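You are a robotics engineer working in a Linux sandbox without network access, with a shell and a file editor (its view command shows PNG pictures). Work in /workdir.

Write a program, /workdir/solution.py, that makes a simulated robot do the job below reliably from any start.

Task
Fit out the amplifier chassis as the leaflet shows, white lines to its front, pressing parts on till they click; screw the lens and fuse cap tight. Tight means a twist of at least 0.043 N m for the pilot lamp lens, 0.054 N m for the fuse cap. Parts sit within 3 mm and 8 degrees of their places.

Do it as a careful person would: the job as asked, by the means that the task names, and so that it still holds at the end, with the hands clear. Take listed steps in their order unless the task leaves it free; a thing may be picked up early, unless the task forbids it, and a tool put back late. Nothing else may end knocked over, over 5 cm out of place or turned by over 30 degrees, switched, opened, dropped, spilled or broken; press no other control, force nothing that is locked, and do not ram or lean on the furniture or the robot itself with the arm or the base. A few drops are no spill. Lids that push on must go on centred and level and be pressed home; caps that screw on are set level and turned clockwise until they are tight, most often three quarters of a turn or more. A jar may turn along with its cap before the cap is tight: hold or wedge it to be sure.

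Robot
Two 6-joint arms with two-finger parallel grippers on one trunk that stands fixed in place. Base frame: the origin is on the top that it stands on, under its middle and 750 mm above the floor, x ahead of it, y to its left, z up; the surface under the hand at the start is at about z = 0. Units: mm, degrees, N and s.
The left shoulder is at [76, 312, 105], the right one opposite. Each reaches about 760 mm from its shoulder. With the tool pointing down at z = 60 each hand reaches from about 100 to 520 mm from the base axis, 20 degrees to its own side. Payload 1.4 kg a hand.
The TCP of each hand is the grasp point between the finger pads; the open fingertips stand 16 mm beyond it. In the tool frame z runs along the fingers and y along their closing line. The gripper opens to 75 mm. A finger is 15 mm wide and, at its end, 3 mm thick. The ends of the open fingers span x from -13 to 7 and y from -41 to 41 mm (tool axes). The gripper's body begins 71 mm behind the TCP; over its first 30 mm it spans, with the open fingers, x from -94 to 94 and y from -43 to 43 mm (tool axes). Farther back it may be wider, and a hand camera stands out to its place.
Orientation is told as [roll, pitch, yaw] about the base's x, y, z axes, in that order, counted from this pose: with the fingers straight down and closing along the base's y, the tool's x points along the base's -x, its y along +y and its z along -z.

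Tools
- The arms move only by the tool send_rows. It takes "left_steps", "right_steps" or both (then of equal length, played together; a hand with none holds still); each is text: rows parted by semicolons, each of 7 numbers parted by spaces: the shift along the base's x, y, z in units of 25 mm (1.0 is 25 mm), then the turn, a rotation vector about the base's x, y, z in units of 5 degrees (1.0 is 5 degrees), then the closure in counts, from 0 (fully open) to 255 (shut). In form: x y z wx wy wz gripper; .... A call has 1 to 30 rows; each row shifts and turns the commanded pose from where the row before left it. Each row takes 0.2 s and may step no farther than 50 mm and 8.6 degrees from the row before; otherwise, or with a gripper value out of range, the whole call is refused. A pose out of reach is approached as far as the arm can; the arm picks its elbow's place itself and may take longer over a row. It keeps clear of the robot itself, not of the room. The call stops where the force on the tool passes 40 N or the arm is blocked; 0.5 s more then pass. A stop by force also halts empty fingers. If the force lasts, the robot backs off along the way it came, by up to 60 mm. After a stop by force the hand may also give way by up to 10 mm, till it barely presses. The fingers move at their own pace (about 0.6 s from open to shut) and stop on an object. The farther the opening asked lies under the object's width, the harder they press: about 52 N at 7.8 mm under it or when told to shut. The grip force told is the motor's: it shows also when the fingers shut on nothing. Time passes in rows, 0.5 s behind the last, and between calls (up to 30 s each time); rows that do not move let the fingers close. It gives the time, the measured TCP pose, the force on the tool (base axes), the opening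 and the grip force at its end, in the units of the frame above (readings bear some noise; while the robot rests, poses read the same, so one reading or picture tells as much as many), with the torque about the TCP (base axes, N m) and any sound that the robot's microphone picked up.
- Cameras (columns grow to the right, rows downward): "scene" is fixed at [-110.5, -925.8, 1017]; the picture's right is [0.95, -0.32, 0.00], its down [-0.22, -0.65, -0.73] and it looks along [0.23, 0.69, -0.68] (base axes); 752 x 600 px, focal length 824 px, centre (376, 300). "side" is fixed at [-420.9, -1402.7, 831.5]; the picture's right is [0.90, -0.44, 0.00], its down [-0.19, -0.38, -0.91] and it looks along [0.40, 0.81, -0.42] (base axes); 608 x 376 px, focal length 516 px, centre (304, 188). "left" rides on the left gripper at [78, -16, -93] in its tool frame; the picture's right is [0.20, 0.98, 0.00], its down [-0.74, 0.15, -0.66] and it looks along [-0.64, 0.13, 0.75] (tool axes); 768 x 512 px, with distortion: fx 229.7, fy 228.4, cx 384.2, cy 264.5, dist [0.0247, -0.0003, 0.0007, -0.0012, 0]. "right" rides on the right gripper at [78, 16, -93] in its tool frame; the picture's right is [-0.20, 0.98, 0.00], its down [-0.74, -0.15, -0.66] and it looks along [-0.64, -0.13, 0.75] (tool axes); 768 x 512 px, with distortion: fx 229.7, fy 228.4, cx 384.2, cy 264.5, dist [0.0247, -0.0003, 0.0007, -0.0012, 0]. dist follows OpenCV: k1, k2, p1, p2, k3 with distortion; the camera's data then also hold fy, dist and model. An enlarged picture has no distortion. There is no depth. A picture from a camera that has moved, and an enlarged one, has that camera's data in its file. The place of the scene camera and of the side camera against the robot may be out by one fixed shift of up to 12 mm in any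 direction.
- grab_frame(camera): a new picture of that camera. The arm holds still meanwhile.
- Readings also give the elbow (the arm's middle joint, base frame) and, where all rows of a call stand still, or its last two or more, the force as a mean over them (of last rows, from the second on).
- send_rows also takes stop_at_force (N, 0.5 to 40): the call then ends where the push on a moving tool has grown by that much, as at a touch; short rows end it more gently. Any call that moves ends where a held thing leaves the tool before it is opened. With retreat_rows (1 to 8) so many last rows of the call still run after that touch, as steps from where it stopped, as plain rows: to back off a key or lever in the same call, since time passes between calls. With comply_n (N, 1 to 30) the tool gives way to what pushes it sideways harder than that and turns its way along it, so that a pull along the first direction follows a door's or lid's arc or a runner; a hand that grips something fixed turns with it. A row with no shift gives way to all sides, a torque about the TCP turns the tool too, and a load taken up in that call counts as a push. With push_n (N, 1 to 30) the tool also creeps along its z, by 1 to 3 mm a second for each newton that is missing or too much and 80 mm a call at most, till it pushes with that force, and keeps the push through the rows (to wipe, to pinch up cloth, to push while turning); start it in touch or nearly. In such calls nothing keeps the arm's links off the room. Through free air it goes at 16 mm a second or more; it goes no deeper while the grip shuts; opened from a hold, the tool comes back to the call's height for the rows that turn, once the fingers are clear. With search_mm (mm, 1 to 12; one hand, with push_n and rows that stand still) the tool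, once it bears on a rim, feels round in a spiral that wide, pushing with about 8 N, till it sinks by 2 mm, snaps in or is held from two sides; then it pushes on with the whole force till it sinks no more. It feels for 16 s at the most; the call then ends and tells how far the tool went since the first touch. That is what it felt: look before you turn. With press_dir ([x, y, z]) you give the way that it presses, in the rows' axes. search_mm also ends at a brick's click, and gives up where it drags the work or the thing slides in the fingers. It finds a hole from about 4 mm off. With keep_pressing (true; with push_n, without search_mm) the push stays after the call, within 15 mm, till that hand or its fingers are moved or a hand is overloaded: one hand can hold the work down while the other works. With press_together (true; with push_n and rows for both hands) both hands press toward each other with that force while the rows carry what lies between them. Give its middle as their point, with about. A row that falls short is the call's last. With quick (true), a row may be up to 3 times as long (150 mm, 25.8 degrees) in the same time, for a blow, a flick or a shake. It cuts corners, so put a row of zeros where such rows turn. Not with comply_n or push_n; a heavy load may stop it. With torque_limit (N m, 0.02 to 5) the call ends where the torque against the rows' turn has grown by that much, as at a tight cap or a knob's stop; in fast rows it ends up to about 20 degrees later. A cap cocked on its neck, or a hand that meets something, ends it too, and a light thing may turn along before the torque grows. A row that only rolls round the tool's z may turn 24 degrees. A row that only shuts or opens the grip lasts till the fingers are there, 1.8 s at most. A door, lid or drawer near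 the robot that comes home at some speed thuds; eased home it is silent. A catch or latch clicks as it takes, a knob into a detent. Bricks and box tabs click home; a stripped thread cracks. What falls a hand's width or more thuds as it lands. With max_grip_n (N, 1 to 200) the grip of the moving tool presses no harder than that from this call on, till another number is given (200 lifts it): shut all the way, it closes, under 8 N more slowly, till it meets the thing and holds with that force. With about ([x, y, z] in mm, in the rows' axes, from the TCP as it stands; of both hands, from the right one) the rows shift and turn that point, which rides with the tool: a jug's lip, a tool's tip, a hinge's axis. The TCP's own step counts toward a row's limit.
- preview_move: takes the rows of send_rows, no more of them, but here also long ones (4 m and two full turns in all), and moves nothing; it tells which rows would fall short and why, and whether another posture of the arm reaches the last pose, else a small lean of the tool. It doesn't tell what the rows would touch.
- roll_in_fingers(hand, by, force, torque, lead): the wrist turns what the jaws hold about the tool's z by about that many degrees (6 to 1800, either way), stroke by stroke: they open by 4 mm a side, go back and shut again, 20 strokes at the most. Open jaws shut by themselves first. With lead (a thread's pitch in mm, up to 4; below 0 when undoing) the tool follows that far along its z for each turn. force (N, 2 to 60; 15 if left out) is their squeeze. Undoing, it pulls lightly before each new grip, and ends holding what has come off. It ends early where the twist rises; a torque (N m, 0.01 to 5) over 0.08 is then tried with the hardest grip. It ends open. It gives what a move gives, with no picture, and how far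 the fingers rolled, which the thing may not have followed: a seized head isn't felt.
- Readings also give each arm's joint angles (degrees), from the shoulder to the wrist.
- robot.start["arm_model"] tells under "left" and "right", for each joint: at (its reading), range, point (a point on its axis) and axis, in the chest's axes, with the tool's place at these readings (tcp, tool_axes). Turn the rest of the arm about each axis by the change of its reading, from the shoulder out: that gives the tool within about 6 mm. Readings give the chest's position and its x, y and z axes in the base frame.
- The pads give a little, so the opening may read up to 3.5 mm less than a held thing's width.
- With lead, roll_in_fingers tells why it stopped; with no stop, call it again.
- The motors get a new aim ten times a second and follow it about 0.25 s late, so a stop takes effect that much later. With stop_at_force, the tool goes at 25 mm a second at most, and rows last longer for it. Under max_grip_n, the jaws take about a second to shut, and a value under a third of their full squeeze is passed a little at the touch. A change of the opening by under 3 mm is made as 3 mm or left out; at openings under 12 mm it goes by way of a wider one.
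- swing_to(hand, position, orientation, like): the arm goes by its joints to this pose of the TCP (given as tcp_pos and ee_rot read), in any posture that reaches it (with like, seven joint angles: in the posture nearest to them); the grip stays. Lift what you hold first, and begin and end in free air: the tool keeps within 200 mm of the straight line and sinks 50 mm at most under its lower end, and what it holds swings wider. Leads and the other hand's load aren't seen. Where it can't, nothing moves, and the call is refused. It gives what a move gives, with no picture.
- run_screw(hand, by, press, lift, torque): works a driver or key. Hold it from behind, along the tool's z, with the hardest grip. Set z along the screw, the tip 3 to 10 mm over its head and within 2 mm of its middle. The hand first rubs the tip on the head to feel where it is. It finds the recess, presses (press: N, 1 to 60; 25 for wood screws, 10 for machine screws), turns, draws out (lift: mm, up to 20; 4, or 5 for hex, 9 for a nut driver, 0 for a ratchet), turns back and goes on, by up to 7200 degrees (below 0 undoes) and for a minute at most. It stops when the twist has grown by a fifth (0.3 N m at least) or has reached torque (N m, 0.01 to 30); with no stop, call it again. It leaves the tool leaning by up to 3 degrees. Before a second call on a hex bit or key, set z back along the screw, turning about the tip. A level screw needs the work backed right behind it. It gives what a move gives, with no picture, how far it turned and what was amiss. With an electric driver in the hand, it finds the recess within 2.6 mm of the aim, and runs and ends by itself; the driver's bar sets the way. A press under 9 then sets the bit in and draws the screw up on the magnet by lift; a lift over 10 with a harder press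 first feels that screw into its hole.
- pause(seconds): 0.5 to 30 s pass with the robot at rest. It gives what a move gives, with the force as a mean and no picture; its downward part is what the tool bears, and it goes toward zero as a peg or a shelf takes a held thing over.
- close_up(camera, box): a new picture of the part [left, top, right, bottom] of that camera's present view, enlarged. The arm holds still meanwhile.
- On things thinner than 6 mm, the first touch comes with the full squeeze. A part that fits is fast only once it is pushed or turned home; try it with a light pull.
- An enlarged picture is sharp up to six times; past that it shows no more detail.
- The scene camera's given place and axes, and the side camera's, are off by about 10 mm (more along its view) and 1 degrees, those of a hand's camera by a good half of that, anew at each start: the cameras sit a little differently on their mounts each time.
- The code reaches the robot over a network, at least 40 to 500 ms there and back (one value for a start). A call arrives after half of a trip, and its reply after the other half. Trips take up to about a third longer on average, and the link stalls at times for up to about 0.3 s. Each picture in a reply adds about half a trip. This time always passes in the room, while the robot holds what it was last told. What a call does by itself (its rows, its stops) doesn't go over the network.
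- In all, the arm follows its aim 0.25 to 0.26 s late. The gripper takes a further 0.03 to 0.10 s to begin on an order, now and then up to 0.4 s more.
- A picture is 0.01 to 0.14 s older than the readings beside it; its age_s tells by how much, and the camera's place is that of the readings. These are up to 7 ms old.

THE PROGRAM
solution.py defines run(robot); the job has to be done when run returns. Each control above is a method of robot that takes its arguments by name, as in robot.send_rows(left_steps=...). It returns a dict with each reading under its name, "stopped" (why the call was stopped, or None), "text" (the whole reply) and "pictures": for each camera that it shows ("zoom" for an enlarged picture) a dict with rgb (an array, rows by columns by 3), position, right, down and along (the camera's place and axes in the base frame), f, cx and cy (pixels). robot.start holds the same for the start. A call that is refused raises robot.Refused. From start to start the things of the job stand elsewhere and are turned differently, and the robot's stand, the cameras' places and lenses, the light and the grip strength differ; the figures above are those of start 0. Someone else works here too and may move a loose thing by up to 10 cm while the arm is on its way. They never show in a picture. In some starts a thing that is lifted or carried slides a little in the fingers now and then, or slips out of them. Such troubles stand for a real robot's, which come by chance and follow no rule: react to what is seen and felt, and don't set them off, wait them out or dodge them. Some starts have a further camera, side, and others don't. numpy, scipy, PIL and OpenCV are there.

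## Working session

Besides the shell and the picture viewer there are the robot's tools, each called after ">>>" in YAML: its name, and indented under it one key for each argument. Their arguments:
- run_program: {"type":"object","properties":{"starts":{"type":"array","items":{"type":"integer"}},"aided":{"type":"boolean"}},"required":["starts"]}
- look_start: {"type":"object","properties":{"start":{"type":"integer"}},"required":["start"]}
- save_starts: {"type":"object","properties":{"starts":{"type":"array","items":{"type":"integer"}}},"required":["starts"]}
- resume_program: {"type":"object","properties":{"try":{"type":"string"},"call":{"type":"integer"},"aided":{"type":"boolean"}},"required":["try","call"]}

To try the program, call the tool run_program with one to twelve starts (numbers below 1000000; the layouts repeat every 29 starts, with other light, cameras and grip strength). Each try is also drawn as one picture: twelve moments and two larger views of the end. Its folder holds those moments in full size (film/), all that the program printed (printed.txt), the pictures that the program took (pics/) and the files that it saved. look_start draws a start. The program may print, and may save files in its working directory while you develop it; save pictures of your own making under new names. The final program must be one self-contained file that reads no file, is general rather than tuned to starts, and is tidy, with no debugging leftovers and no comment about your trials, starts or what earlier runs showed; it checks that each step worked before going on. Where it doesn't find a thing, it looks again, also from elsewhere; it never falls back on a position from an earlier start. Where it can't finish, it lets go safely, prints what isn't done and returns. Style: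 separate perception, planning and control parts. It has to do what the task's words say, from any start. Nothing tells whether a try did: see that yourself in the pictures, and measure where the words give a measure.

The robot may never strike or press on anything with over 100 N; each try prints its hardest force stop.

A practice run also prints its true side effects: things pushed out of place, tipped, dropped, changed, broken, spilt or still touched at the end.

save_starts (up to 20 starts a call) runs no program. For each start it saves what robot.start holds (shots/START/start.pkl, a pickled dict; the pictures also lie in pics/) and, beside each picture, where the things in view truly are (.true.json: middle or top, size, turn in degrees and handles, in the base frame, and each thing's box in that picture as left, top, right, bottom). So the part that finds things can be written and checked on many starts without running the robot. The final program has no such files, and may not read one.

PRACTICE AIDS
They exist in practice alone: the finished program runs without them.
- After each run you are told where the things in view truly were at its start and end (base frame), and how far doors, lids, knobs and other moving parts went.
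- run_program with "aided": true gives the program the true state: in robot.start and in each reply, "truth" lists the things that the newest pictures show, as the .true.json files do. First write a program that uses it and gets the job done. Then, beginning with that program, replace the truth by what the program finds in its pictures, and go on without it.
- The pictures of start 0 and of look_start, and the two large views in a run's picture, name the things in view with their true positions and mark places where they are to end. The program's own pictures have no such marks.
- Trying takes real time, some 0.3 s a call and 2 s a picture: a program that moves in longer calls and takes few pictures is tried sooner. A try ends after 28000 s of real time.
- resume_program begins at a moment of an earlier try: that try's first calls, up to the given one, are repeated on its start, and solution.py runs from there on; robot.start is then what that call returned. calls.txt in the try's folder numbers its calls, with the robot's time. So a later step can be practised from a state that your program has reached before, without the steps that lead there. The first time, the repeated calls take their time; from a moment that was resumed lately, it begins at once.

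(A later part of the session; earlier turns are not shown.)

```bash
cd /workdir; cat src/d_scan.py src/e_find.py
```

```text
# ======================================================================================
# Perception: how well a part in a given pose explains a picture
# ======================================================================================

# Mean and spread of warmth (log red/blue), greenness and log brightness; then the share of
# places where what lies behind or round it shows instead.
COLOURS = {
    "mat": ((-0.33, 0.04, 4.3), (0.09, 0.04, 0.7), 0), "table": ((0.16, 0.03, 4.8), (0.11, 0.04, 0.65), 0),
    "wood": ((0.62, 0.08, 4.4), (0.2, 0.05, 0.7), 0), "strip": ((0.9, -0.4, 3.8), (0.3, 0.15, 0.6), 0),
    "steel": ((0.05, 0.02, 4.6), (0.13, 0.04, 0.65), 0.3), "metal": ((0.1, 0.02, 4.9), (0.12, 0.04, 0.5), 0.1),
    "black": ((0.12, 0.02, 3.4), (0.11, 0.05, 0.4), 0.03), "hole": ((0.0, 0.02, 3.1), (0.2, 0.05, 0.5), 0.2),
    "anode": ((0.06, 0.02, 4.3), (0.11, 0.04, 0.4), 0.05), "mica": ((0.12, 0.02, 4.8), (0.13, 0.04, 0.45), 0.2),
    "mirror": ((0.1, 0.02, 4.3), (0.25, 0.05, 0.7), 0.4), "pins": ((0.1, 0.02, 4.2), (0.15, 0.05, 0.6), 0.4),
    "red": ((1.25, -0.55, 3.9), (0.3, 0.16, 0.5), 0.02), "blue": ((-1.05, -0.2, 4.1), (0.3, 0.1, 0.55), 0.02),
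    "amber": ((1.35, 0.08, 4.3), (0.35, 0.12, 0.5), 0.02)}
MATERIALS = list(COLOURS)


class Probes:
    """Points on a kind of part, in axes that turn with the viewer: x toward it, z along the part.

    Patches tell the colour that is to be expected, edges a line along their tangent. Their weights,
    area and length as seen, are tabled by the angle between the part's axis and the viewer."""

    STEP = 5.0

    def __init__(self, kind):
        self.heights = np.array([0.0] + [h + 1e-3 * i for i, (h, _, _) in enumerate(kind.outline)])
        self.radii = np.array([0.0] + [r for _, r, _ in kind.outline])
        angles = np.radians(np.arange(0, 181, self.STEP))
        self.ways = np.column_stack([np.sin(angles), 0 * angles, np.cos(angles)])
        patches, edges = [], []
        corners = [(0.0, 0.0, None)] + kind.outline
        for (h0, r0, _), (h1, r1, material) in zip(corners[:-1], corners[1:]):
            length = math.hypot(h1 - h0, r1 - r0)
            count = math.ceil(length / 7)
            for t in (np.arange(count) + 0.5) / count:
                h, r = h0 + t * (h1 - h0), r0 + t * (r1 - r0)
                for u in map(level, range(18, 360, 36)):
                    normal = (u * (h1 - h0) - EZ * (r1 - r0)) / length
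                    patches.append((r * u + h * EZ, normal, 0.63 * r * length / count, MATERIALS.index(material)))
            edges += self._sides(h0, r0, h1, r1, 1.0, (1, 0.5, 0) if material == "pins" else (1,))
            if r1 > 0 and (material != "pins") and length > 1.5:
                edges += self._rim(h1, r1, 1.0)
        if kind.glass:
            low, high, r = kind.glass
            edges += self._sides(low, r, high, r, 0.6, (1,)) + self._rim(low, r, 0.4)
        points, normals, areas, materials = map(np.array, zip(*patches))
        weights = np.maximum(self.ways @ normals.T, 0) * areas * self._visible(points)
        used = weights.max(0) > 1
        self.patches, self.patch_weights, self.materials = self._padded(points[used]), weights[:, used].astype(np.float32), materials[used]
        points, tangents, lengths = map(np.array, zip(*edges))
        weights = np.sqrt(1.0001 - (self.ways @ tangents.T) ** 2) * lengths * self._visible(points)
        self.edges, self.edge_weights, self.tangents = self._padded(points), weights.astype(np.float32), tangents.astype(np.float32)

    @staticmethod
    def _padded(points):
        return np.column_stack([points, np.ones(len(points))]).astype(np.float32)

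    @staticmethod
    def _rim(h, r, strength):
        count = 8 if r < 7 else 14
        return [(r * u + h * EZ, cross(EZ, u), strength * 2 * math.pi * r / count) for u in map(level, np.arange(count) * 360 / count)]

    @staticmethod
    def _sides(h0, r0, h1, r1, strength, shares):
        if h1 - h0 < 2 or r0 - r1 > h1 - h0:
            return []
        count = math.ceil((h1 - h0) / 6)
        outs = {(math.sqrt(1 - s * s), sign * s, 0) for s in shares for sign in (1, -1)}
        return [((r0 + t * (r1 - r0)) * vec(*u) + (h0 + t * (h1 - h0)) * EZ, unit((r1 - r0) * vec(*u) + (h1 - h0) * EZ), strength * (h1 - h0) / count)
                for t in (np.arange(count) + 0.5) / count for u in sorted(outs)]

    def _visible(self, points):
        steps = np.geomspace(0.6, 90, 50)[:, None, None]
        seen = []
        for way in self.ways:
            p = points + steps * way
            seen.append(np.all(np.hypot(p[..., 0], p[..., 1]) > np.interp(p[..., 2], self.heights, self.radii, -1, -1) - 0.3, 0))
        return np.array(seen)


probes_of = functools.lru_cache(maxsize=None)(Probes)


def thin_edges(view):
    """One pixel wide edges, as the cosine and sine of twice their direction, fading where they are weak."""
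    smooth = np.log(view.blurred(1.1) + 14.0)
    gx, gy = (cv2.Sobel(smooth, -1, dx, 1 - dx, scale=0.125) for dx in (1, 0))
    mean = np.full((1, 3), 1 / 3, np.float32)
    a, b = cv2.transform(gy * gy - gx * gx, mean), cv2.transform(-2 * gx * gy, mean)
    power = np.hypot(a, b) + 1e-9
    nx, ny = cv2.polarToCart(None, cv2.phase(-a, -b) / 2)
    x, y = np.meshgrid(np.arange(view.width, dtype=np.float32), np.arange(view.height, dtype=np.float32))
    beside = np.maximum(*[cv2.remap(power, x + s * nx, y + s * ny, cv2.INTER_LINEAR) for s in (1, -1)])
    strength = (power > beside) * np.clip(np.log(power / 0.012 ** 2) / 3.2, 0, 1) / power
    return a * strength, b * strength


class Scan:
    """A picture made ready for finding parts at about a distance, against the room that is known."""

    CELL = 4
    BLURS = (2.4, 1.0, 0.4)

    def __init__(self, view, room, distance):
        self.view, self.scale = view, view.f[0] / distance
        self.size = (view.width // self.CELL, view.height // self.CELL)
        grid = (np.stack(np.meshgrid(*map(np.arange, self.size)), -1).reshape(-1, 2) + 0.5) * self.CELL
        solid, depth = (a.reshape(self.size[::-1]) for a in room.cast(view.eye[None], view.rays(grid)))
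        self.behind = np.array([MATERIALS.index(s.material) if s.material in COLOURS else -1 for s in room.solids])[solid]
        self.depth = depth.astype(np.float32)
        self.free = self._past_hand()
        self.colour_maps = self._colour_maps()
        self.edge_maps = self._edge_maps()

    def _past_hand(self):
        view = self.view
        free = np.ones(self.size[::-1], np.uint8)
        free[[0, -1]] = free[:, [0, -1]] = 0
        c = apply(inv(view.T), view.hand[:, :3])
        for centre, ahead, radius in zip(view.pixels_of(c), c, view.hand[:, 3]):
            if ahead[2] > 0.5 * norm(ahead) > radius:
                size = (radius + 0.8) * view.f[0] * norm(ahead) / ahead[2] ** 2
                cv2.circle(free, tuple(int(v) for v in centre / self.CELL), round(size / self.CELL), 0, -1)
        return free.astype(np.float32)

    def _colour_maps(self):
        """For each material, how much better it explains each place than the room behind does."""
        r, g, b = np.log(cv2.resize(self.view.rgb, self.size, interpolation=cv2.INTER_AREA).astype(np.float32) + 8).transpose(2, 0, 1)
        colour = np.stack([r - b, g - (r + b) / 2, (r + g + b) / 3], -1)
        mat = (self.behind == 0) & (self.free > 0) & (colour[..., 0] < -0.12)
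        if mat.sum() > 500:
            colour[..., :2] -= np.clip(np.median(colour[mat], 0) - COLOURS["mat"][0], -0.12, 0.12)[:2]
        self.colour = colour
        odds = np.array([(1 + np.sum(((colour - np.float32(mean)) / np.float32(spread)) ** 2, -1) / 5) ** -4 / np.prod(spread)
                         for mean, spread, _ in COLOURS.values()])
        room = np.take_along_axis(odds, np.maximum(self.behind, 0)[None], 0)[0]
        room = np.where(self.behind < 0, 0.5 * odds[MATERIALS.index("table")] + 0.3 * odds[MATERIALS.index("black")] + 6, room) + 0.5
        shares = np.float32([share for _, _, share in COLOURS.values()])[:, None, None]
        return (np.clip(np.log((1 - shares) * (odds + 0.5) / room + shares), -2.5, 2.5) * self.free).astype(np.float32).reshape(-1, self.size[0])

    def _edge_maps(self):
        free = cv2.resize(self.free, (self.view.width, self.view.height))
        a, b = thin_edges(self.view)
        thin, maps = cv2.merge([a * free, b * free]), []
        for blur in self.BLURS:
            sigma = max(0.9, blur * self.scale)
            shrink = 2 ** int(min(2, math.log2(max(1, sigma / 1.2))))
            small = cv2.resize(thin, None, fx=1 / shrink, fy=1 / shrink, interpolation=cv2.INTER_AREA)
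            field = cv2.GaussianBlur(small, (0, 0), sigma / shrink) * (2.5 * sigma)
            field /= np.maximum(1, np.hypot(field[..., :1], field[..., 1:]) ** 0.7)
            maps.append((shrink, field))
        return maps

    def _look(self, points, frames):
        """The pixels of probes, their own directions, and whether nothing known hides them."""
        c = points @ frames
        n = c[..., :2] / np.maximum(c[..., 2:], 5)
        pixels = n * np.float32(self.view.f) + np.float32(self.view.centre)
        cells = np.clip(pixels / self.CELL - 0.5, 0, np.float32(self.size) - 1)
        reach = c[..., 2] * np.sqrt(1 + n[..., 0] ** 2 + n[..., 1] ** 2)
        seen = cv2.remap(self.free, cells, None, cv2.INTER_NEAREST) * (cv2.remap(self.depth, cells, None, cv2.INTER_NEAREST) > reach - 6)
        return pixels, cells, n, seen

    def worth(self, spots):
        """How well the picture shows what is round each spot; zero if it does not."""
        c = np.float32(apply(inv(self.view.T), spots[:, None] + 25 * np.array([EX, -EX, EY, -EY, 0 * EX])))
        seen = self._look(np.eye(5, dtype=np.float32), c)[3]
        return seen[:, 4] * seen.mean(1) ** 3 * unit(self.view.eye - spots)[:, 2] / np.linalg.norm(self.view.eye - spots, axis=1)

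    def evidence(self, kind, middles, axes, sharpness):
        """For many poses of a part: how much the picture speaks for each, and how much of the part it shows."""
        probes, view = probes_of(kind), self.view
        toward = unit(view.eye - middles)
        row = np.rint(np.degrees(np.arccos(np.clip(np.sum(axes * toward, 1), -1, 1))) / probes.STEP).astype(int)
        side = unit(np.cross(axes, toward + 1e-6 * EX))
        frames = np.float32(np.stack([np.cross(side, axes), side, axes, middles - axes * kind.length / 2 - view.eye], 1) @ view.T[:3, :3])
        _, cells, _, seen = self._look(probes.patches, frames)
        cells[..., 1] += probes.materials * self.size[1]
        weights = probes.patch_weights[row]
        colours = np.sum(cv2.remap(self.colour_maps, cells, None, cv2.INTER_LINEAR) * seen * weights, 1)
        shown = np.sum(seen * weights, 1) / weights.sum(1)
        pixels, _, n, seen = self._look(probes.edges, frames)
        t = probes.tangents @ frames[:, :3]
        dx, dy = t[..., 0] - n[..., 0] * t[..., 2], t[..., 1] - n[..., 1] * t[..., 2]
        shrink, field = self.edge_maps[sharpness]
        found = cv2.remap(field, pixels / shrink - 0.5, None, cv2.INTER_LINEAR)
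        along = (found[..., 0] * (dx * dx - dy * dy) + found[..., 1] * 2 * dx * dy) / (dx * dx + dy * dy + 1e-6)
        lines = np.sum((along - (0.3, 0.22, 0.15)[sharpness]) * seen * probes.edge_weights[row], 1)
        return lines + (0.08, 0.06, 0.03)[sharpness] * colours, shown


# ======================================================================================
# Perception: finding the parts, their exact poses and their white lines
# ======================================================================================


class Ground:
    """The height of what a part can rest on, all over the bench."""

    CORNER, SIZE = vec(-260, -640), (520, 1280)

    def __init__(self):
        x, y = np.meshgrid(*[corner + 0.5 + np.arange(size) for corner, size in zip(self.CORNER, self.SIZE)], indexing="ij")
        self.map = np.zeros(self.SIZE, np.float32)
        for solid in floors() + fixtures():
            dx, dy = np.abs(x - solid.T[0, 3]), np.abs(y - solid.T[1, 3])
            over = np.hypot(dx, dy) < solid.half[0] if solid.round else (dx < solid.half[0]) & (dy < solid.half[1])
            self.map[over] = np.maximum(self.map[over], solid.T[2, 3] + solid.half[2])
        for holes, radius in ((BIG_HOLES, 12.5), (SMALL_HOLES, 8.5), ([FUSE_STAND], 6.0)):
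            for hole in holes:
                self.map[np.hypot(x - hole[0], y - hole[1]) < radius] = MAT_TOP

    def under(self, points):
        cells = np.clip(points[..., :2] - self.CORNER, 0, np.subtract(self.SIZE, 1)).astype(int)
        return self.map[cells[..., 0], cells[..., 1]]

    def gap(self, kind, middles, axes):
        """How far each pose of a part hangs over the ground; below zero it is sunk in."""
        down = unit(axes * axes[:, 2:] - EZ + 1e-4 * EX)
        points = hull_of(kind) @ np.stack([down, np.cross(axes, down), axes], 1) + middles[:, None]
        return (points[..., 2] - self.under(points)).min(1)


@functools.lru_cache(maxsize=None)
def hull_of(kind):
    """Points on a part's surface, counted from its middle."""
    rings = [(h, r) for h, r, _ in kind.outline if r > 0.55 * kind.radius or h == 0]
    if kind.glass:
        rings += [(h, kind.glass[2]) for h in np.linspace(*kind.glass[:2], 5)]
    rings += [((h0 + h1) / 2 + d, r0) for (h0, r0, _), (h1, r1, _) in zip(kind.outline, kind.outline[1:]) if h1 - h0 > 40 for d in (-15, 0, 15)]
    return np.array([r * level(a) + (h - kind.length / 2) * EZ for h, r in rings for a in (0, 60, -60, 180)])


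def support_for(kind, middles, axes, scans, sharpness):
    """How much the pictures speak for each pose, per picture that shows it."""
    total, shown = np.sum([scan.evidence(kind, middles, axes, sharpness) for scan in scans], 0)
    return total / (shown + 0.4)


def refine(part, scans, ground, shift, lean, sharpnesses, draws=120):
    """A resting part, moved by about this shift and lean to where it fits the pictures best."""
    kind, middle, R = part.kind, part.middle, part.T[:3, :3]
    for sharpness in sharpnesses:
        def poses(changes):
            return middle + changes[:, :3], unit(R[:, 2] + changes[:, 3:] @ R[:, :2].T)

        def score(changes):
            middles, axes = poses(changes)
            gap = ground.gap(kind, middles, axes)
            return support_for(kind, middles, axes, scans, sharpness) - 0.25 * kind.length * np.log(1 + (gap / 2) ** 2)

        change, fit = best_guess(score, np.diag(vec(shift, shift, shift / 2, *np.radians([lean, lean]))), 2 * draws, 4, draws)
        (middle,), (axis,) = poses(change[None])
        R, shift, lean = frame_on_axis(axis, R[:, 0]), shift * 0.4, lean * 0.4
    return placed(kind, middle, axis, R[:, 0], fit)


def settled(part, scans, ground, shift, lean, sharpnesses, draws=120):
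    """Like refine, but a part is taken to stand quite upright unless the pictures clearly deny it."""
    free = refine(part, scans, ground, shift, lean, sharpnesses, draws)
    if free.tilt > 25:
        return free
    top = free.at(0.8 * free.kind.length)
    upright = placed(part.kind, top - 0.3 * part.kind.length * EZ, EZ, free.T[:3, 0])
    upright = refine(upright, scans, ground, max(shift / 2, free.tilt / 8), 0, sharpnesses, draws // 2)
    upright.score *= 1.15
    return max(free, upright, key=lambda p: p.score)


def rough_poses(kind, spots, ground):
    """Every way that a part may stand, lean or lie over these spots, as middles and axes."""
    axes = [EZ] + [level(a) for a in range(0, 360, 20 if kind.length > 30 else 45)]
    axes += [unit(level(a) + EZ) for a in range(0, 360, 45) if kind.pins[0]]
    axes = np.repeat(axes, len(spots), 0)
    middles = np.resize(spots, axes.shape)
    feet = middles - axes * kind.length * 0.4
    level_with = np.where(axes[:, 2] > 0.1, ground.under(feet), np.minimum(ground.under(middles), (ground.under(feet) + ground.under(2 * middles - feet)) / 2 + 5))
    middles[:, 2] = level_with + axes[:, 2] * kind.length / 2 + np.hypot(axes[:, 0], axes[:, 1]) * kind.radius * (1 - 0.6 * axes[:, 2])
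    return middles, axes


def candidates(kind, area, scans, ground):
    """The few most likely poses of a kind of part within an area, fitted to the pictures."""
    spots = np.stack(np.meshgrid(np.arange(area[0], area[1], 4.5), np.arange(area[2], area[3], 4.5), [25.0]), -1).reshape(-1, 3)
    worth = np.array([scan.worth(spots) for scan in scans])
    middles, axes = [], []
    for i, scan in enumerate(scans):
        own = spots[(worth.argmax(0) == i) & (worth[i] > 0)]
        if len(own):
            m, a = rough_poses(kind, own, ground)
            score = np.concatenate([scan.evidence(kind, m[k:k + 1500], a[k:k + 1500], 0)[0] for k in range(0, len(m), 1500)])
            best = np.argsort(-score)[:len(score) // 40 + 20]
            middles.append(m[best])
            axes.append(a[best])
    if not middles:
        return []
    middles, axes = np.concatenate(middles), np.concatenate(axes)
    score = support_for(kind, middles, axes, scans, 0)
    found = []
    for _ in range(kind.count + 3):
        if score.max() < 5:
            break
        near = np.linalg.norm(middles - middles[score.argmax()], axis=1) < 9 + 0.25 * kind.length
        local, tried = score * near, []
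        while len(tried) < 4 and local.max() > 0.45 * score.max():
            k = local.argmax()
            tried.append(refine(placed(kind, middles[k], axes[k]), scans, ground, 3.5, 10 * (axes[k, 2] < 1), [0], 40))
            local[axes @ axes[k] > 0.75] = 0
        found += [settled(part, scans, ground, 1.6, 5, [1], 60) for part in sorted(tried, key=lambda p: -p.score)[:2]]
        score[near] = 0
    return found


def overlap(a, b):
    """How deep two parts are sunk into each other."""
    balls = a.balls()
    return float((balls[:, 3] - Room(b.solids()).distances(balls[:, :3]).min(1)).max())


def find_parts(wanted, area, scans, ground, known=()):
    """Up to the wanted number of each kind of part within an area, other than the known ones."""
    options = [part for kind, count in wanted.items() if count for part in candidates(kind, area, scans, ground)]
    found = []
    for part in sorted(options, key=lambda p: -p.score):
        room_for_it = sum(p.kind is part.kind for p in found) < wanted[part.kind]
        if room_for_it and part.score > 10 and all(overlap(part, other) < 5 for other in found + list(known)):
            found.append(part)
    return [settled(part, scans, ground, 1.2, 3, (1, 2), 80) for part in found], options
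```

```bash
cd /workdir; cat src/f_paths.py src/h_arm.py src/i_cell.py
```

```text
# ======================================================================================
# Planning: the arm's shape, clear paths and places to look from
# ======================================================================================

OPEN = 75.0


@functools.lru_cache(maxsize=None)
def hand_balls(gap, side):
    """Balls (x, y, z, radius in the tool frame) that fill the fingers, the gripper and its camera."""
    balls = []
    for z in (14.5, 10, 4, -3, -11, -20, -30, -41, -53):
        r = np.interp(z, (-55, -30, -10, 0, 7, 16), (22, 13, 8, 5.5, 4.4, 3)) / 2
        far = np.interp(z, (-50, -40, -20, 0, 8, 16), (-95, -68, -44, -24, -13, -8))
        for x in np.linspace(7 - r, far + r, 1 + math.ceil((7 - far - 2 * r) / max(5, 1.6 * r))):
            balls += [(x, s * (gap / 2 + r), z, r) for s in (1, -1)]
    wide = max(45, gap / 2 + 25) - 12
    balls += [(x, y, -77, 12.5) for x in np.linspace(-83, -5, 5) for y in np.linspace(-wide, wide, 6)]
    balls += [(-44, 0, z, 31) for z in (-105, -130, -155, -178)]
    balls += [(-15 + 93 * t, -16 * side * t, -118, 10) for t in np.linspace(0, 1, 7)]
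    return np.array(balls + [(88, -16 * side, -103, 20)], float)


class Clearance:
    """How far an arm, with its fingers at a gap and a load (balls in the tool frame), keeps from a room."""

    LEVERS = np.radians(vec(430, 430, 380, 260, 190, 110))

    def __init__(self, model, room, gap, load=None):
        self.model, self.room = model, room
        self.balls = hand_balls(round(gap), model.kinematics.sign_of_side)
        if load is not None:
            self.balls = np.concatenate([self.balls, load])

    def of_hand(self, T):
        return float((self.room.distances(apply(T, self.balls[:, :3])).min(1) - self.balls[:, 3]).min())

    def of_arm(self, q):
        (shoulder, elbow, wrist, root), T = self.model.chain(q)
        links = np.concatenate([np.linspace(elbow, wrist, 7), [(wrist + root) / 2]])
        hand = apply(T, self.balls[:, :3])
        own = np.hypot(*(hand - shoulder)[:, :2].T) - self.balls[:, 3] - 45
        clear = self.room.distances(np.concatenate([hand, links])).min(1)
        clear -= np.concatenate([self.balls[:, 3], np.full(len(links), 38.0)])
        return float(min(clear.min(), own.min()))

    def travel(self, a, b):
        """About the farthest that any point of the hand goes between two postures."""
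        return norm((b - a) * self.LEVERS)


def plan_path(clearance, start, goal, margin=16.0):
    """Postures from start to goal, clear of the room between each and the next; None if none are found.

    Close to either end the path may come as near to things as that end does."""
    ends = [(q, min(clearance.of_arm(q) - 1.0, margin)) for q in (start, goal)]

    def spare(q):
        wanted = min([margin] + [clear + 0.2 * clearance.travel(q, end) for end, clear in ends])
        return clearance.of_arm(q) - wanted

    def reach(a, b):
        """How much of the way from a to b is free."""
        length, done = clearance.travel(a, b), 0.0
        room = spare(a)
        while done < length:
            ahead = min(length, done + max(7.0, 0.8 * room))
            room = spare(a + (b - a) * ahead / length)
            if room < 0:
                return done / length
            done = ahead
        return 1.0

    if reach(start, goal) == 1.0:
        return [start, goal]
    random = np.random.default_rng(0)
    kinematics = clearance.model.kinematics
    low = np.maximum(np.minimum(start, goal) - (25, 35, 45, 50, 30, 50), kinematics.low + 5)
    high = np.minimum(np.maximum(start, goal) + (25, 12, 20, 20, 30, 50), kinematics.high - 5)
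    trees = [[[start]], [[goal]]]
    for attempt in range(500):
        target, tips = random.uniform(low, high), []
        for tree in trees[::1 if attempt % 2 else -1]:
            branch = min(tree, key=lambda path: clearance.travel(path[-1], target))
            share = reach(branch[-1], target)
            if share == 0:
                break
            target = branch[-1] + (target - branch[-1]) * (share if share == 1 else 0.85 * share)
            tree.append(branch + [target])
            tips.append(share)
        if len(tips) == 2 and tips[1] == 1.0:
            return shorten(trees[0][-1] + trees[1][-1][-2::-1], clearance, reach, random)
    return None


def shorten(path, clearance, reach, random):
    """Drops corners of a path and draws the others in, as far as it stays clear."""
    for attempt in range(12):
        i = 1
        while i < len(path) - 1:
            before, corner, after = path[i - 1:i + 2]
            if attempt % 4 == 0 and reach(before, after) == 1.0:
                del path[i]
                continue
            middle = before + (after - before) * random.uniform(0.2, 0.8)
            drawn = corner + (middle - corner) * random.uniform(0.0, 0.7, 6)
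            if reach(before, drawn) == 1.0 and reach(drawn, after) == 1.0:
                path[i] = drawn
            i += 1
    return path


def tool_turns(tilts, yaw_step):
    """Orientations of the tool: pointing down or leaning by these angles, at every heading."""
    leans = [rot(level(a) * tilt) for tilt in tilts for a in range(0, 360, 45 if tilt else 360)]
    return np.array([lean @ rot(EZ * yaw) @ TOOL_DOWN for lean in leans for yaw in range(0, 360, yaw_step)])


LOOKING_TURNS = tool_turns((0, 10, 20, 30, 42), 15)


def viewpoint(clearance, now, eye, target, margin=22.0, heading_wanted=None):
    """A clear posture, close to the present one, with the camera at eye and the target well in its picture."""
    model = clearance.model
    lens = vec(CAMERA_AT[0], -16 * model.kinematics.sign_of_side, CAMERA_AT[2])
    way = unit(target - eye) @ LOOKING_TURNS
    down = np.degrees(np.arctan2(-way[:, 0], way[:, 2]))
    across = np.degrees(np.arcsin(way[:, 1]))
    off_centre = np.hypot((down - 14) / 9, across / 22)
    options = []
    for R, off in zip(LOOKING_TURNS[off_centre < 1], off_centre[off_centre < 1]):
        q = model.joints(pose(R, eye - R @ lens))
        if model.kinematics.margin(q) > 4:
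            cost = clearance.travel(now, q) + 80 * off
            if heading_wanted is not None:
                cost += 8 * abs(wrap(heading(-R[:, 0]) - heading_wanted))
            options.append((cost, len(options), q))
    return next((q for _, _, q in sorted(options)[:40] if clearance.of_arm(q) > margin), None)


# ======================================================================================
# Control: one arm
# ======================================================================================


class Setback(Exception):
    """A step did not go as it should."""


class Arm:
    BENCH_GUESS = vec(260.0, 120.0, 0.0)

    def __init__(self, robot, name):
        self.robot, self.name = robot, name
        self.kinematics = Kinematics(robot.start["arm_model"][name], robot.start["chest position"])
        self.model = ArmModel(self.kinematics, self.BENCH_GUESS)
        self.closure, self.play, self.q, self.load = 0, 0.0, None, None
        self.take(robot.start)

    def take(self, reply):
        self.reply = reply
        self.read = pose_from_reading(reply[f"{self.name}_tcp_pos"], reply[f"{self.name}_ee_rot"])
        q = self.kinematics.inverse(self.read)
        self._note_swing(self.kinematics.from_reading(reply[f"{self.name}_joint angles"]) if q is None else q)
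        self.gap = reply[f"{self.name}_finger_gap"]
        self.force = vec(*reply.get(f"{self.name}_mean force", reply[f"{self.name}_force"]))
        return reply

    def _note_swing(self, q):
        if self.q is not None:
            self.play = float(np.clip(self.play + (q[0] - self.q[0]) / 0.15, -1, 1))
        self.q = q

    @property
    def tool(self):
        return self.model.tool(self.q, self.play)

    def solids(self):
        """The arm as an obstacle for the other one."""
        (shoulder, elbow, wrist, root), T = self.model.chain(self.q)
        return [post(shoulder + 45 * EZ, 65), rod(shoulder, elbow, 45), rod(elbow, wrist, 45), rod(wrist, root, 45),
                Solid(T @ pose(p=(5, 0, -120)), (105, 62, 60)), Solid(T @ pose(p=(-35, 0, -22)), (45, 50, 38))]

    def _row(self, A, B):
        step = np.concatenate([(B[:3, 3] - A[:3, 3]) / 25.0, rotvec(B[:3, :3] @ A[:3, :3].T) / 5.0])
        return " ".join(f"{v:.4f}" for v in step) + f" {self.closure}"

    def send(self, poses, **options):
        """Sends the steps between these poses, given as the motors read them; gives the last reply."""
        rows = [self._row(A, B) for A, B in zip(poses[:-1], poses[1:])]
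        for first in range(0, len(rows), 30):
            self.take(self.robot.send_rows(**{f"{self.name}_steps": "; ".join(rows[first:first + 30])}, **options))
            if self.reply["stopped"]:
                break
        return self.reply

    def stand(self, rows=1, **options):
        return self.send([self.read] * (rows + 1), **options)

    def follow(self, path, stride=42.0):
        """Goes through a path of postures, slowing down at its corners."""
        poses = [self.kinematics.forward(path[0])]
        for a, b in zip(path[:-1], path[1:]):
            fine = [self.kinematics.forward(q) for q in np.linspace(a, b, 9)]
            gaps = np.array([pose_gap(A, B) for A, B in zip(fine[:-1], fine[1:])]).max(0) * 8
            count = math.ceil(max(gaps[0] / stride, gaps[1] / 8.2, 0.01))
            pace = np.concatenate([[0.35], np.ones(count - 1), [0.45, 0.2]])
            poses += [self.kinematics.forward(a + (b - a) * share) for share in np.cumsum(pace) / pace.sum()]
            self._note_swing(b)
        if self.send(poses)["stopped"]:
            raise Setback(f"the {self.name} arm was stopped: {self.reply['stopped']}")

    def steps_to(self, T, stride, start=None):
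        """The read poses along a straight line to a true pose."""
        goal = self.model.joints(T, self.play)
        if goal is None:
            raise Setback(f"a pose is out of the {self.name} arm's reach")
        A, B = self.read if start is None else start, self.kinematics.forward(goal)
        distance, angle = pose_gap(A, B)
        count = math.ceil(max(distance / stride, angle / min(8.0, stride), 0.01))
        return [blend(A, B, i / count) for i in range(count + 1)]

    def glide(self, T, stride=12.0, **options):
        """Goes straight to a true pose; gives why it was stopped, if it was."""
        return self.send(self.steps_to(T, stride), **options)["stopped"]

    def settle(self, T, within=0.6, tries=4):
        """Corrects what the soft joints leave over; only for use in free air."""
        for _ in range(tries):
            distance, angle = pose_gap(self.tool, T)
            if distance < within and angle < within:
                break
            if self.glide(T, 6.0):
                raise Setback(f"the {self.name} hand met something")

    def set_gap(self, gap, **options):
        self.closure = int(np.clip(round(255 * (1 - gap / OPEN)), 0, 255))
        return self.stand(**options)

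    def picture(self, box=None):
        """A picture from the hand's camera, or an enlarged part of it, with the lens's true pose."""
        if box is None:
            reply = self.robot.grab_frame(camera=self.name)
        else:
            reply = self.robot.close_up(camera=self.name, box=[int(round(b)) for b in box])
        view = View(reply["pictures"]["zoom" if box is not None else self.name])
        view.shot = Shot(self.q, self.play, inv(self.read) @ view.T)
        view.past_fingers = view.shot.lens[:3, :3].T @ vec(1.0, 0.0, 0.62)
        view.T = self.model.camera(view.shot)
        return view


# ======================================================================================
# Control: both arms on the bench
# ======================================================================================

TIP_WINDOW = (256, 165, 512, 336)


class Cell:
    """The two arms with what is known of the bench: moves them safely and takes pictures."""

    def __init__(self, robot):
        self.robot = robot
        self.left, self.right = Arm(robot, "left"), Arm(robot, "right")
        self.edges = bench_edges()
        self.parts = []

    def other(self, arm):
        return self.right if arm is self.left else self.left

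    def things(self, without=()):
        solids = floors() + fixtures() + furniture()
        return solids + [s for part in self.parts if part not in without for s in part.solids()]

    def clearance(self, arm, gap=None, without=(), load=None):
        room = Room(self.things(without) + self.other(arm).solids())
        return Clearance(arm.model, room, arm.gap if gap is None else gap, arm.load if load is None else load)

    def travel(self, arm, goal, without=(), stride=42.0):
        """Takes the arm to a posture by a clear path."""
        clearance = self.clearance(arm, without=without)
        path = plan_path(clearance, arm.q, goal) or plan_path(clearance, arm.q, goal, 8.0)
        if path is None:
            raise Setback(f"the {arm.name} arm finds no clear path")
        arm.follow(path, stride)

    def rest_posture(self, arm, swing=0.0):
        """Folded up high over the arm's own foot."""
        return vec(swing, -28.0, 108.0, 80.0, 0.0, 0.0)

    def rest(self, arm):
        self.travel(arm, self.rest_posture(arm, 12.0 * arm.kinematics.sign_of_side))

    def aim(self, arm, target, distance, lean=vec(0, 0, 0), heading_wanted=None):
        """Brings the camera over a target, leaning toward the arm's foot as far as it has to."""
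        clearance = self.clearance(arm)
        home = unit((arm.model.chain(arm.q)[0][0] - target) * (1, 1, 0))
        for farther in (1.0, 1.12, 1.3):
            for inward in (0.0, 0.15, 0.3, -0.15, 0.5, 0.75, -0.3, 1.0, 1.4):
                eye = target + farther * distance * unit(EZ + lean + inward * home)
                posture = viewpoint(clearance, arm.q, eye, target, heading_wanted=heading_wanted)
                if posture is not None:
                    return self.travel(arm, posture)
        raise Setback(f"the {arm.name} camera cannot be brought to look there")

    def overview(self, arm):
        """A whole picture, placed by the bench's edges where it shows enough of them."""
        view = arm.picture()
        view.placed = locate_camera(arm.model, view.shot, view, self.edges, Room(self.things()))
        return view

    def enlarged(self, arm, whole, target, zoom):
        """An enlarged picture round a target, placed like the whole one that was just taken."""
        half = vec(whole.width, whole.height) / (2 * zoom)
        middle = np.clip(whole.project(target), half, (whole.width, whole.height) - half)
        view = arm.picture([*(middle - half), *(middle + half)])
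        view.T = whole.T @ inv(whole.shot.lens) @ view.shot.lens
        return view

    def unfold(self):
        """Draws both hands in and up from where they start, before anything is known of the bench."""
        for arm in (self.left, self.right):
            folded = self.rest_posture(arm, arm.q[0])
            folded[5] = arm.q[5]
            arm.follow([arm.q, folded])

    def find_bench(self, arm):
        side = arm.kinematics.sign_of_side
        for swing, shoulder, roll in ((-8, -20, 0), (-28, -15, -25), (-50, -3, -50), (10, -18, 10), (-35, -12, 20), (-58, 3, -30)):
            if side > 0 or swing < -40:
                arm.follow([arm.q, vec(side * swing, shoulder, 82 - shoulder, 83, 0, side * roll)])
                if self.overview(arm).placed:
                    return
        raise Setback("the chassis was not found")
```

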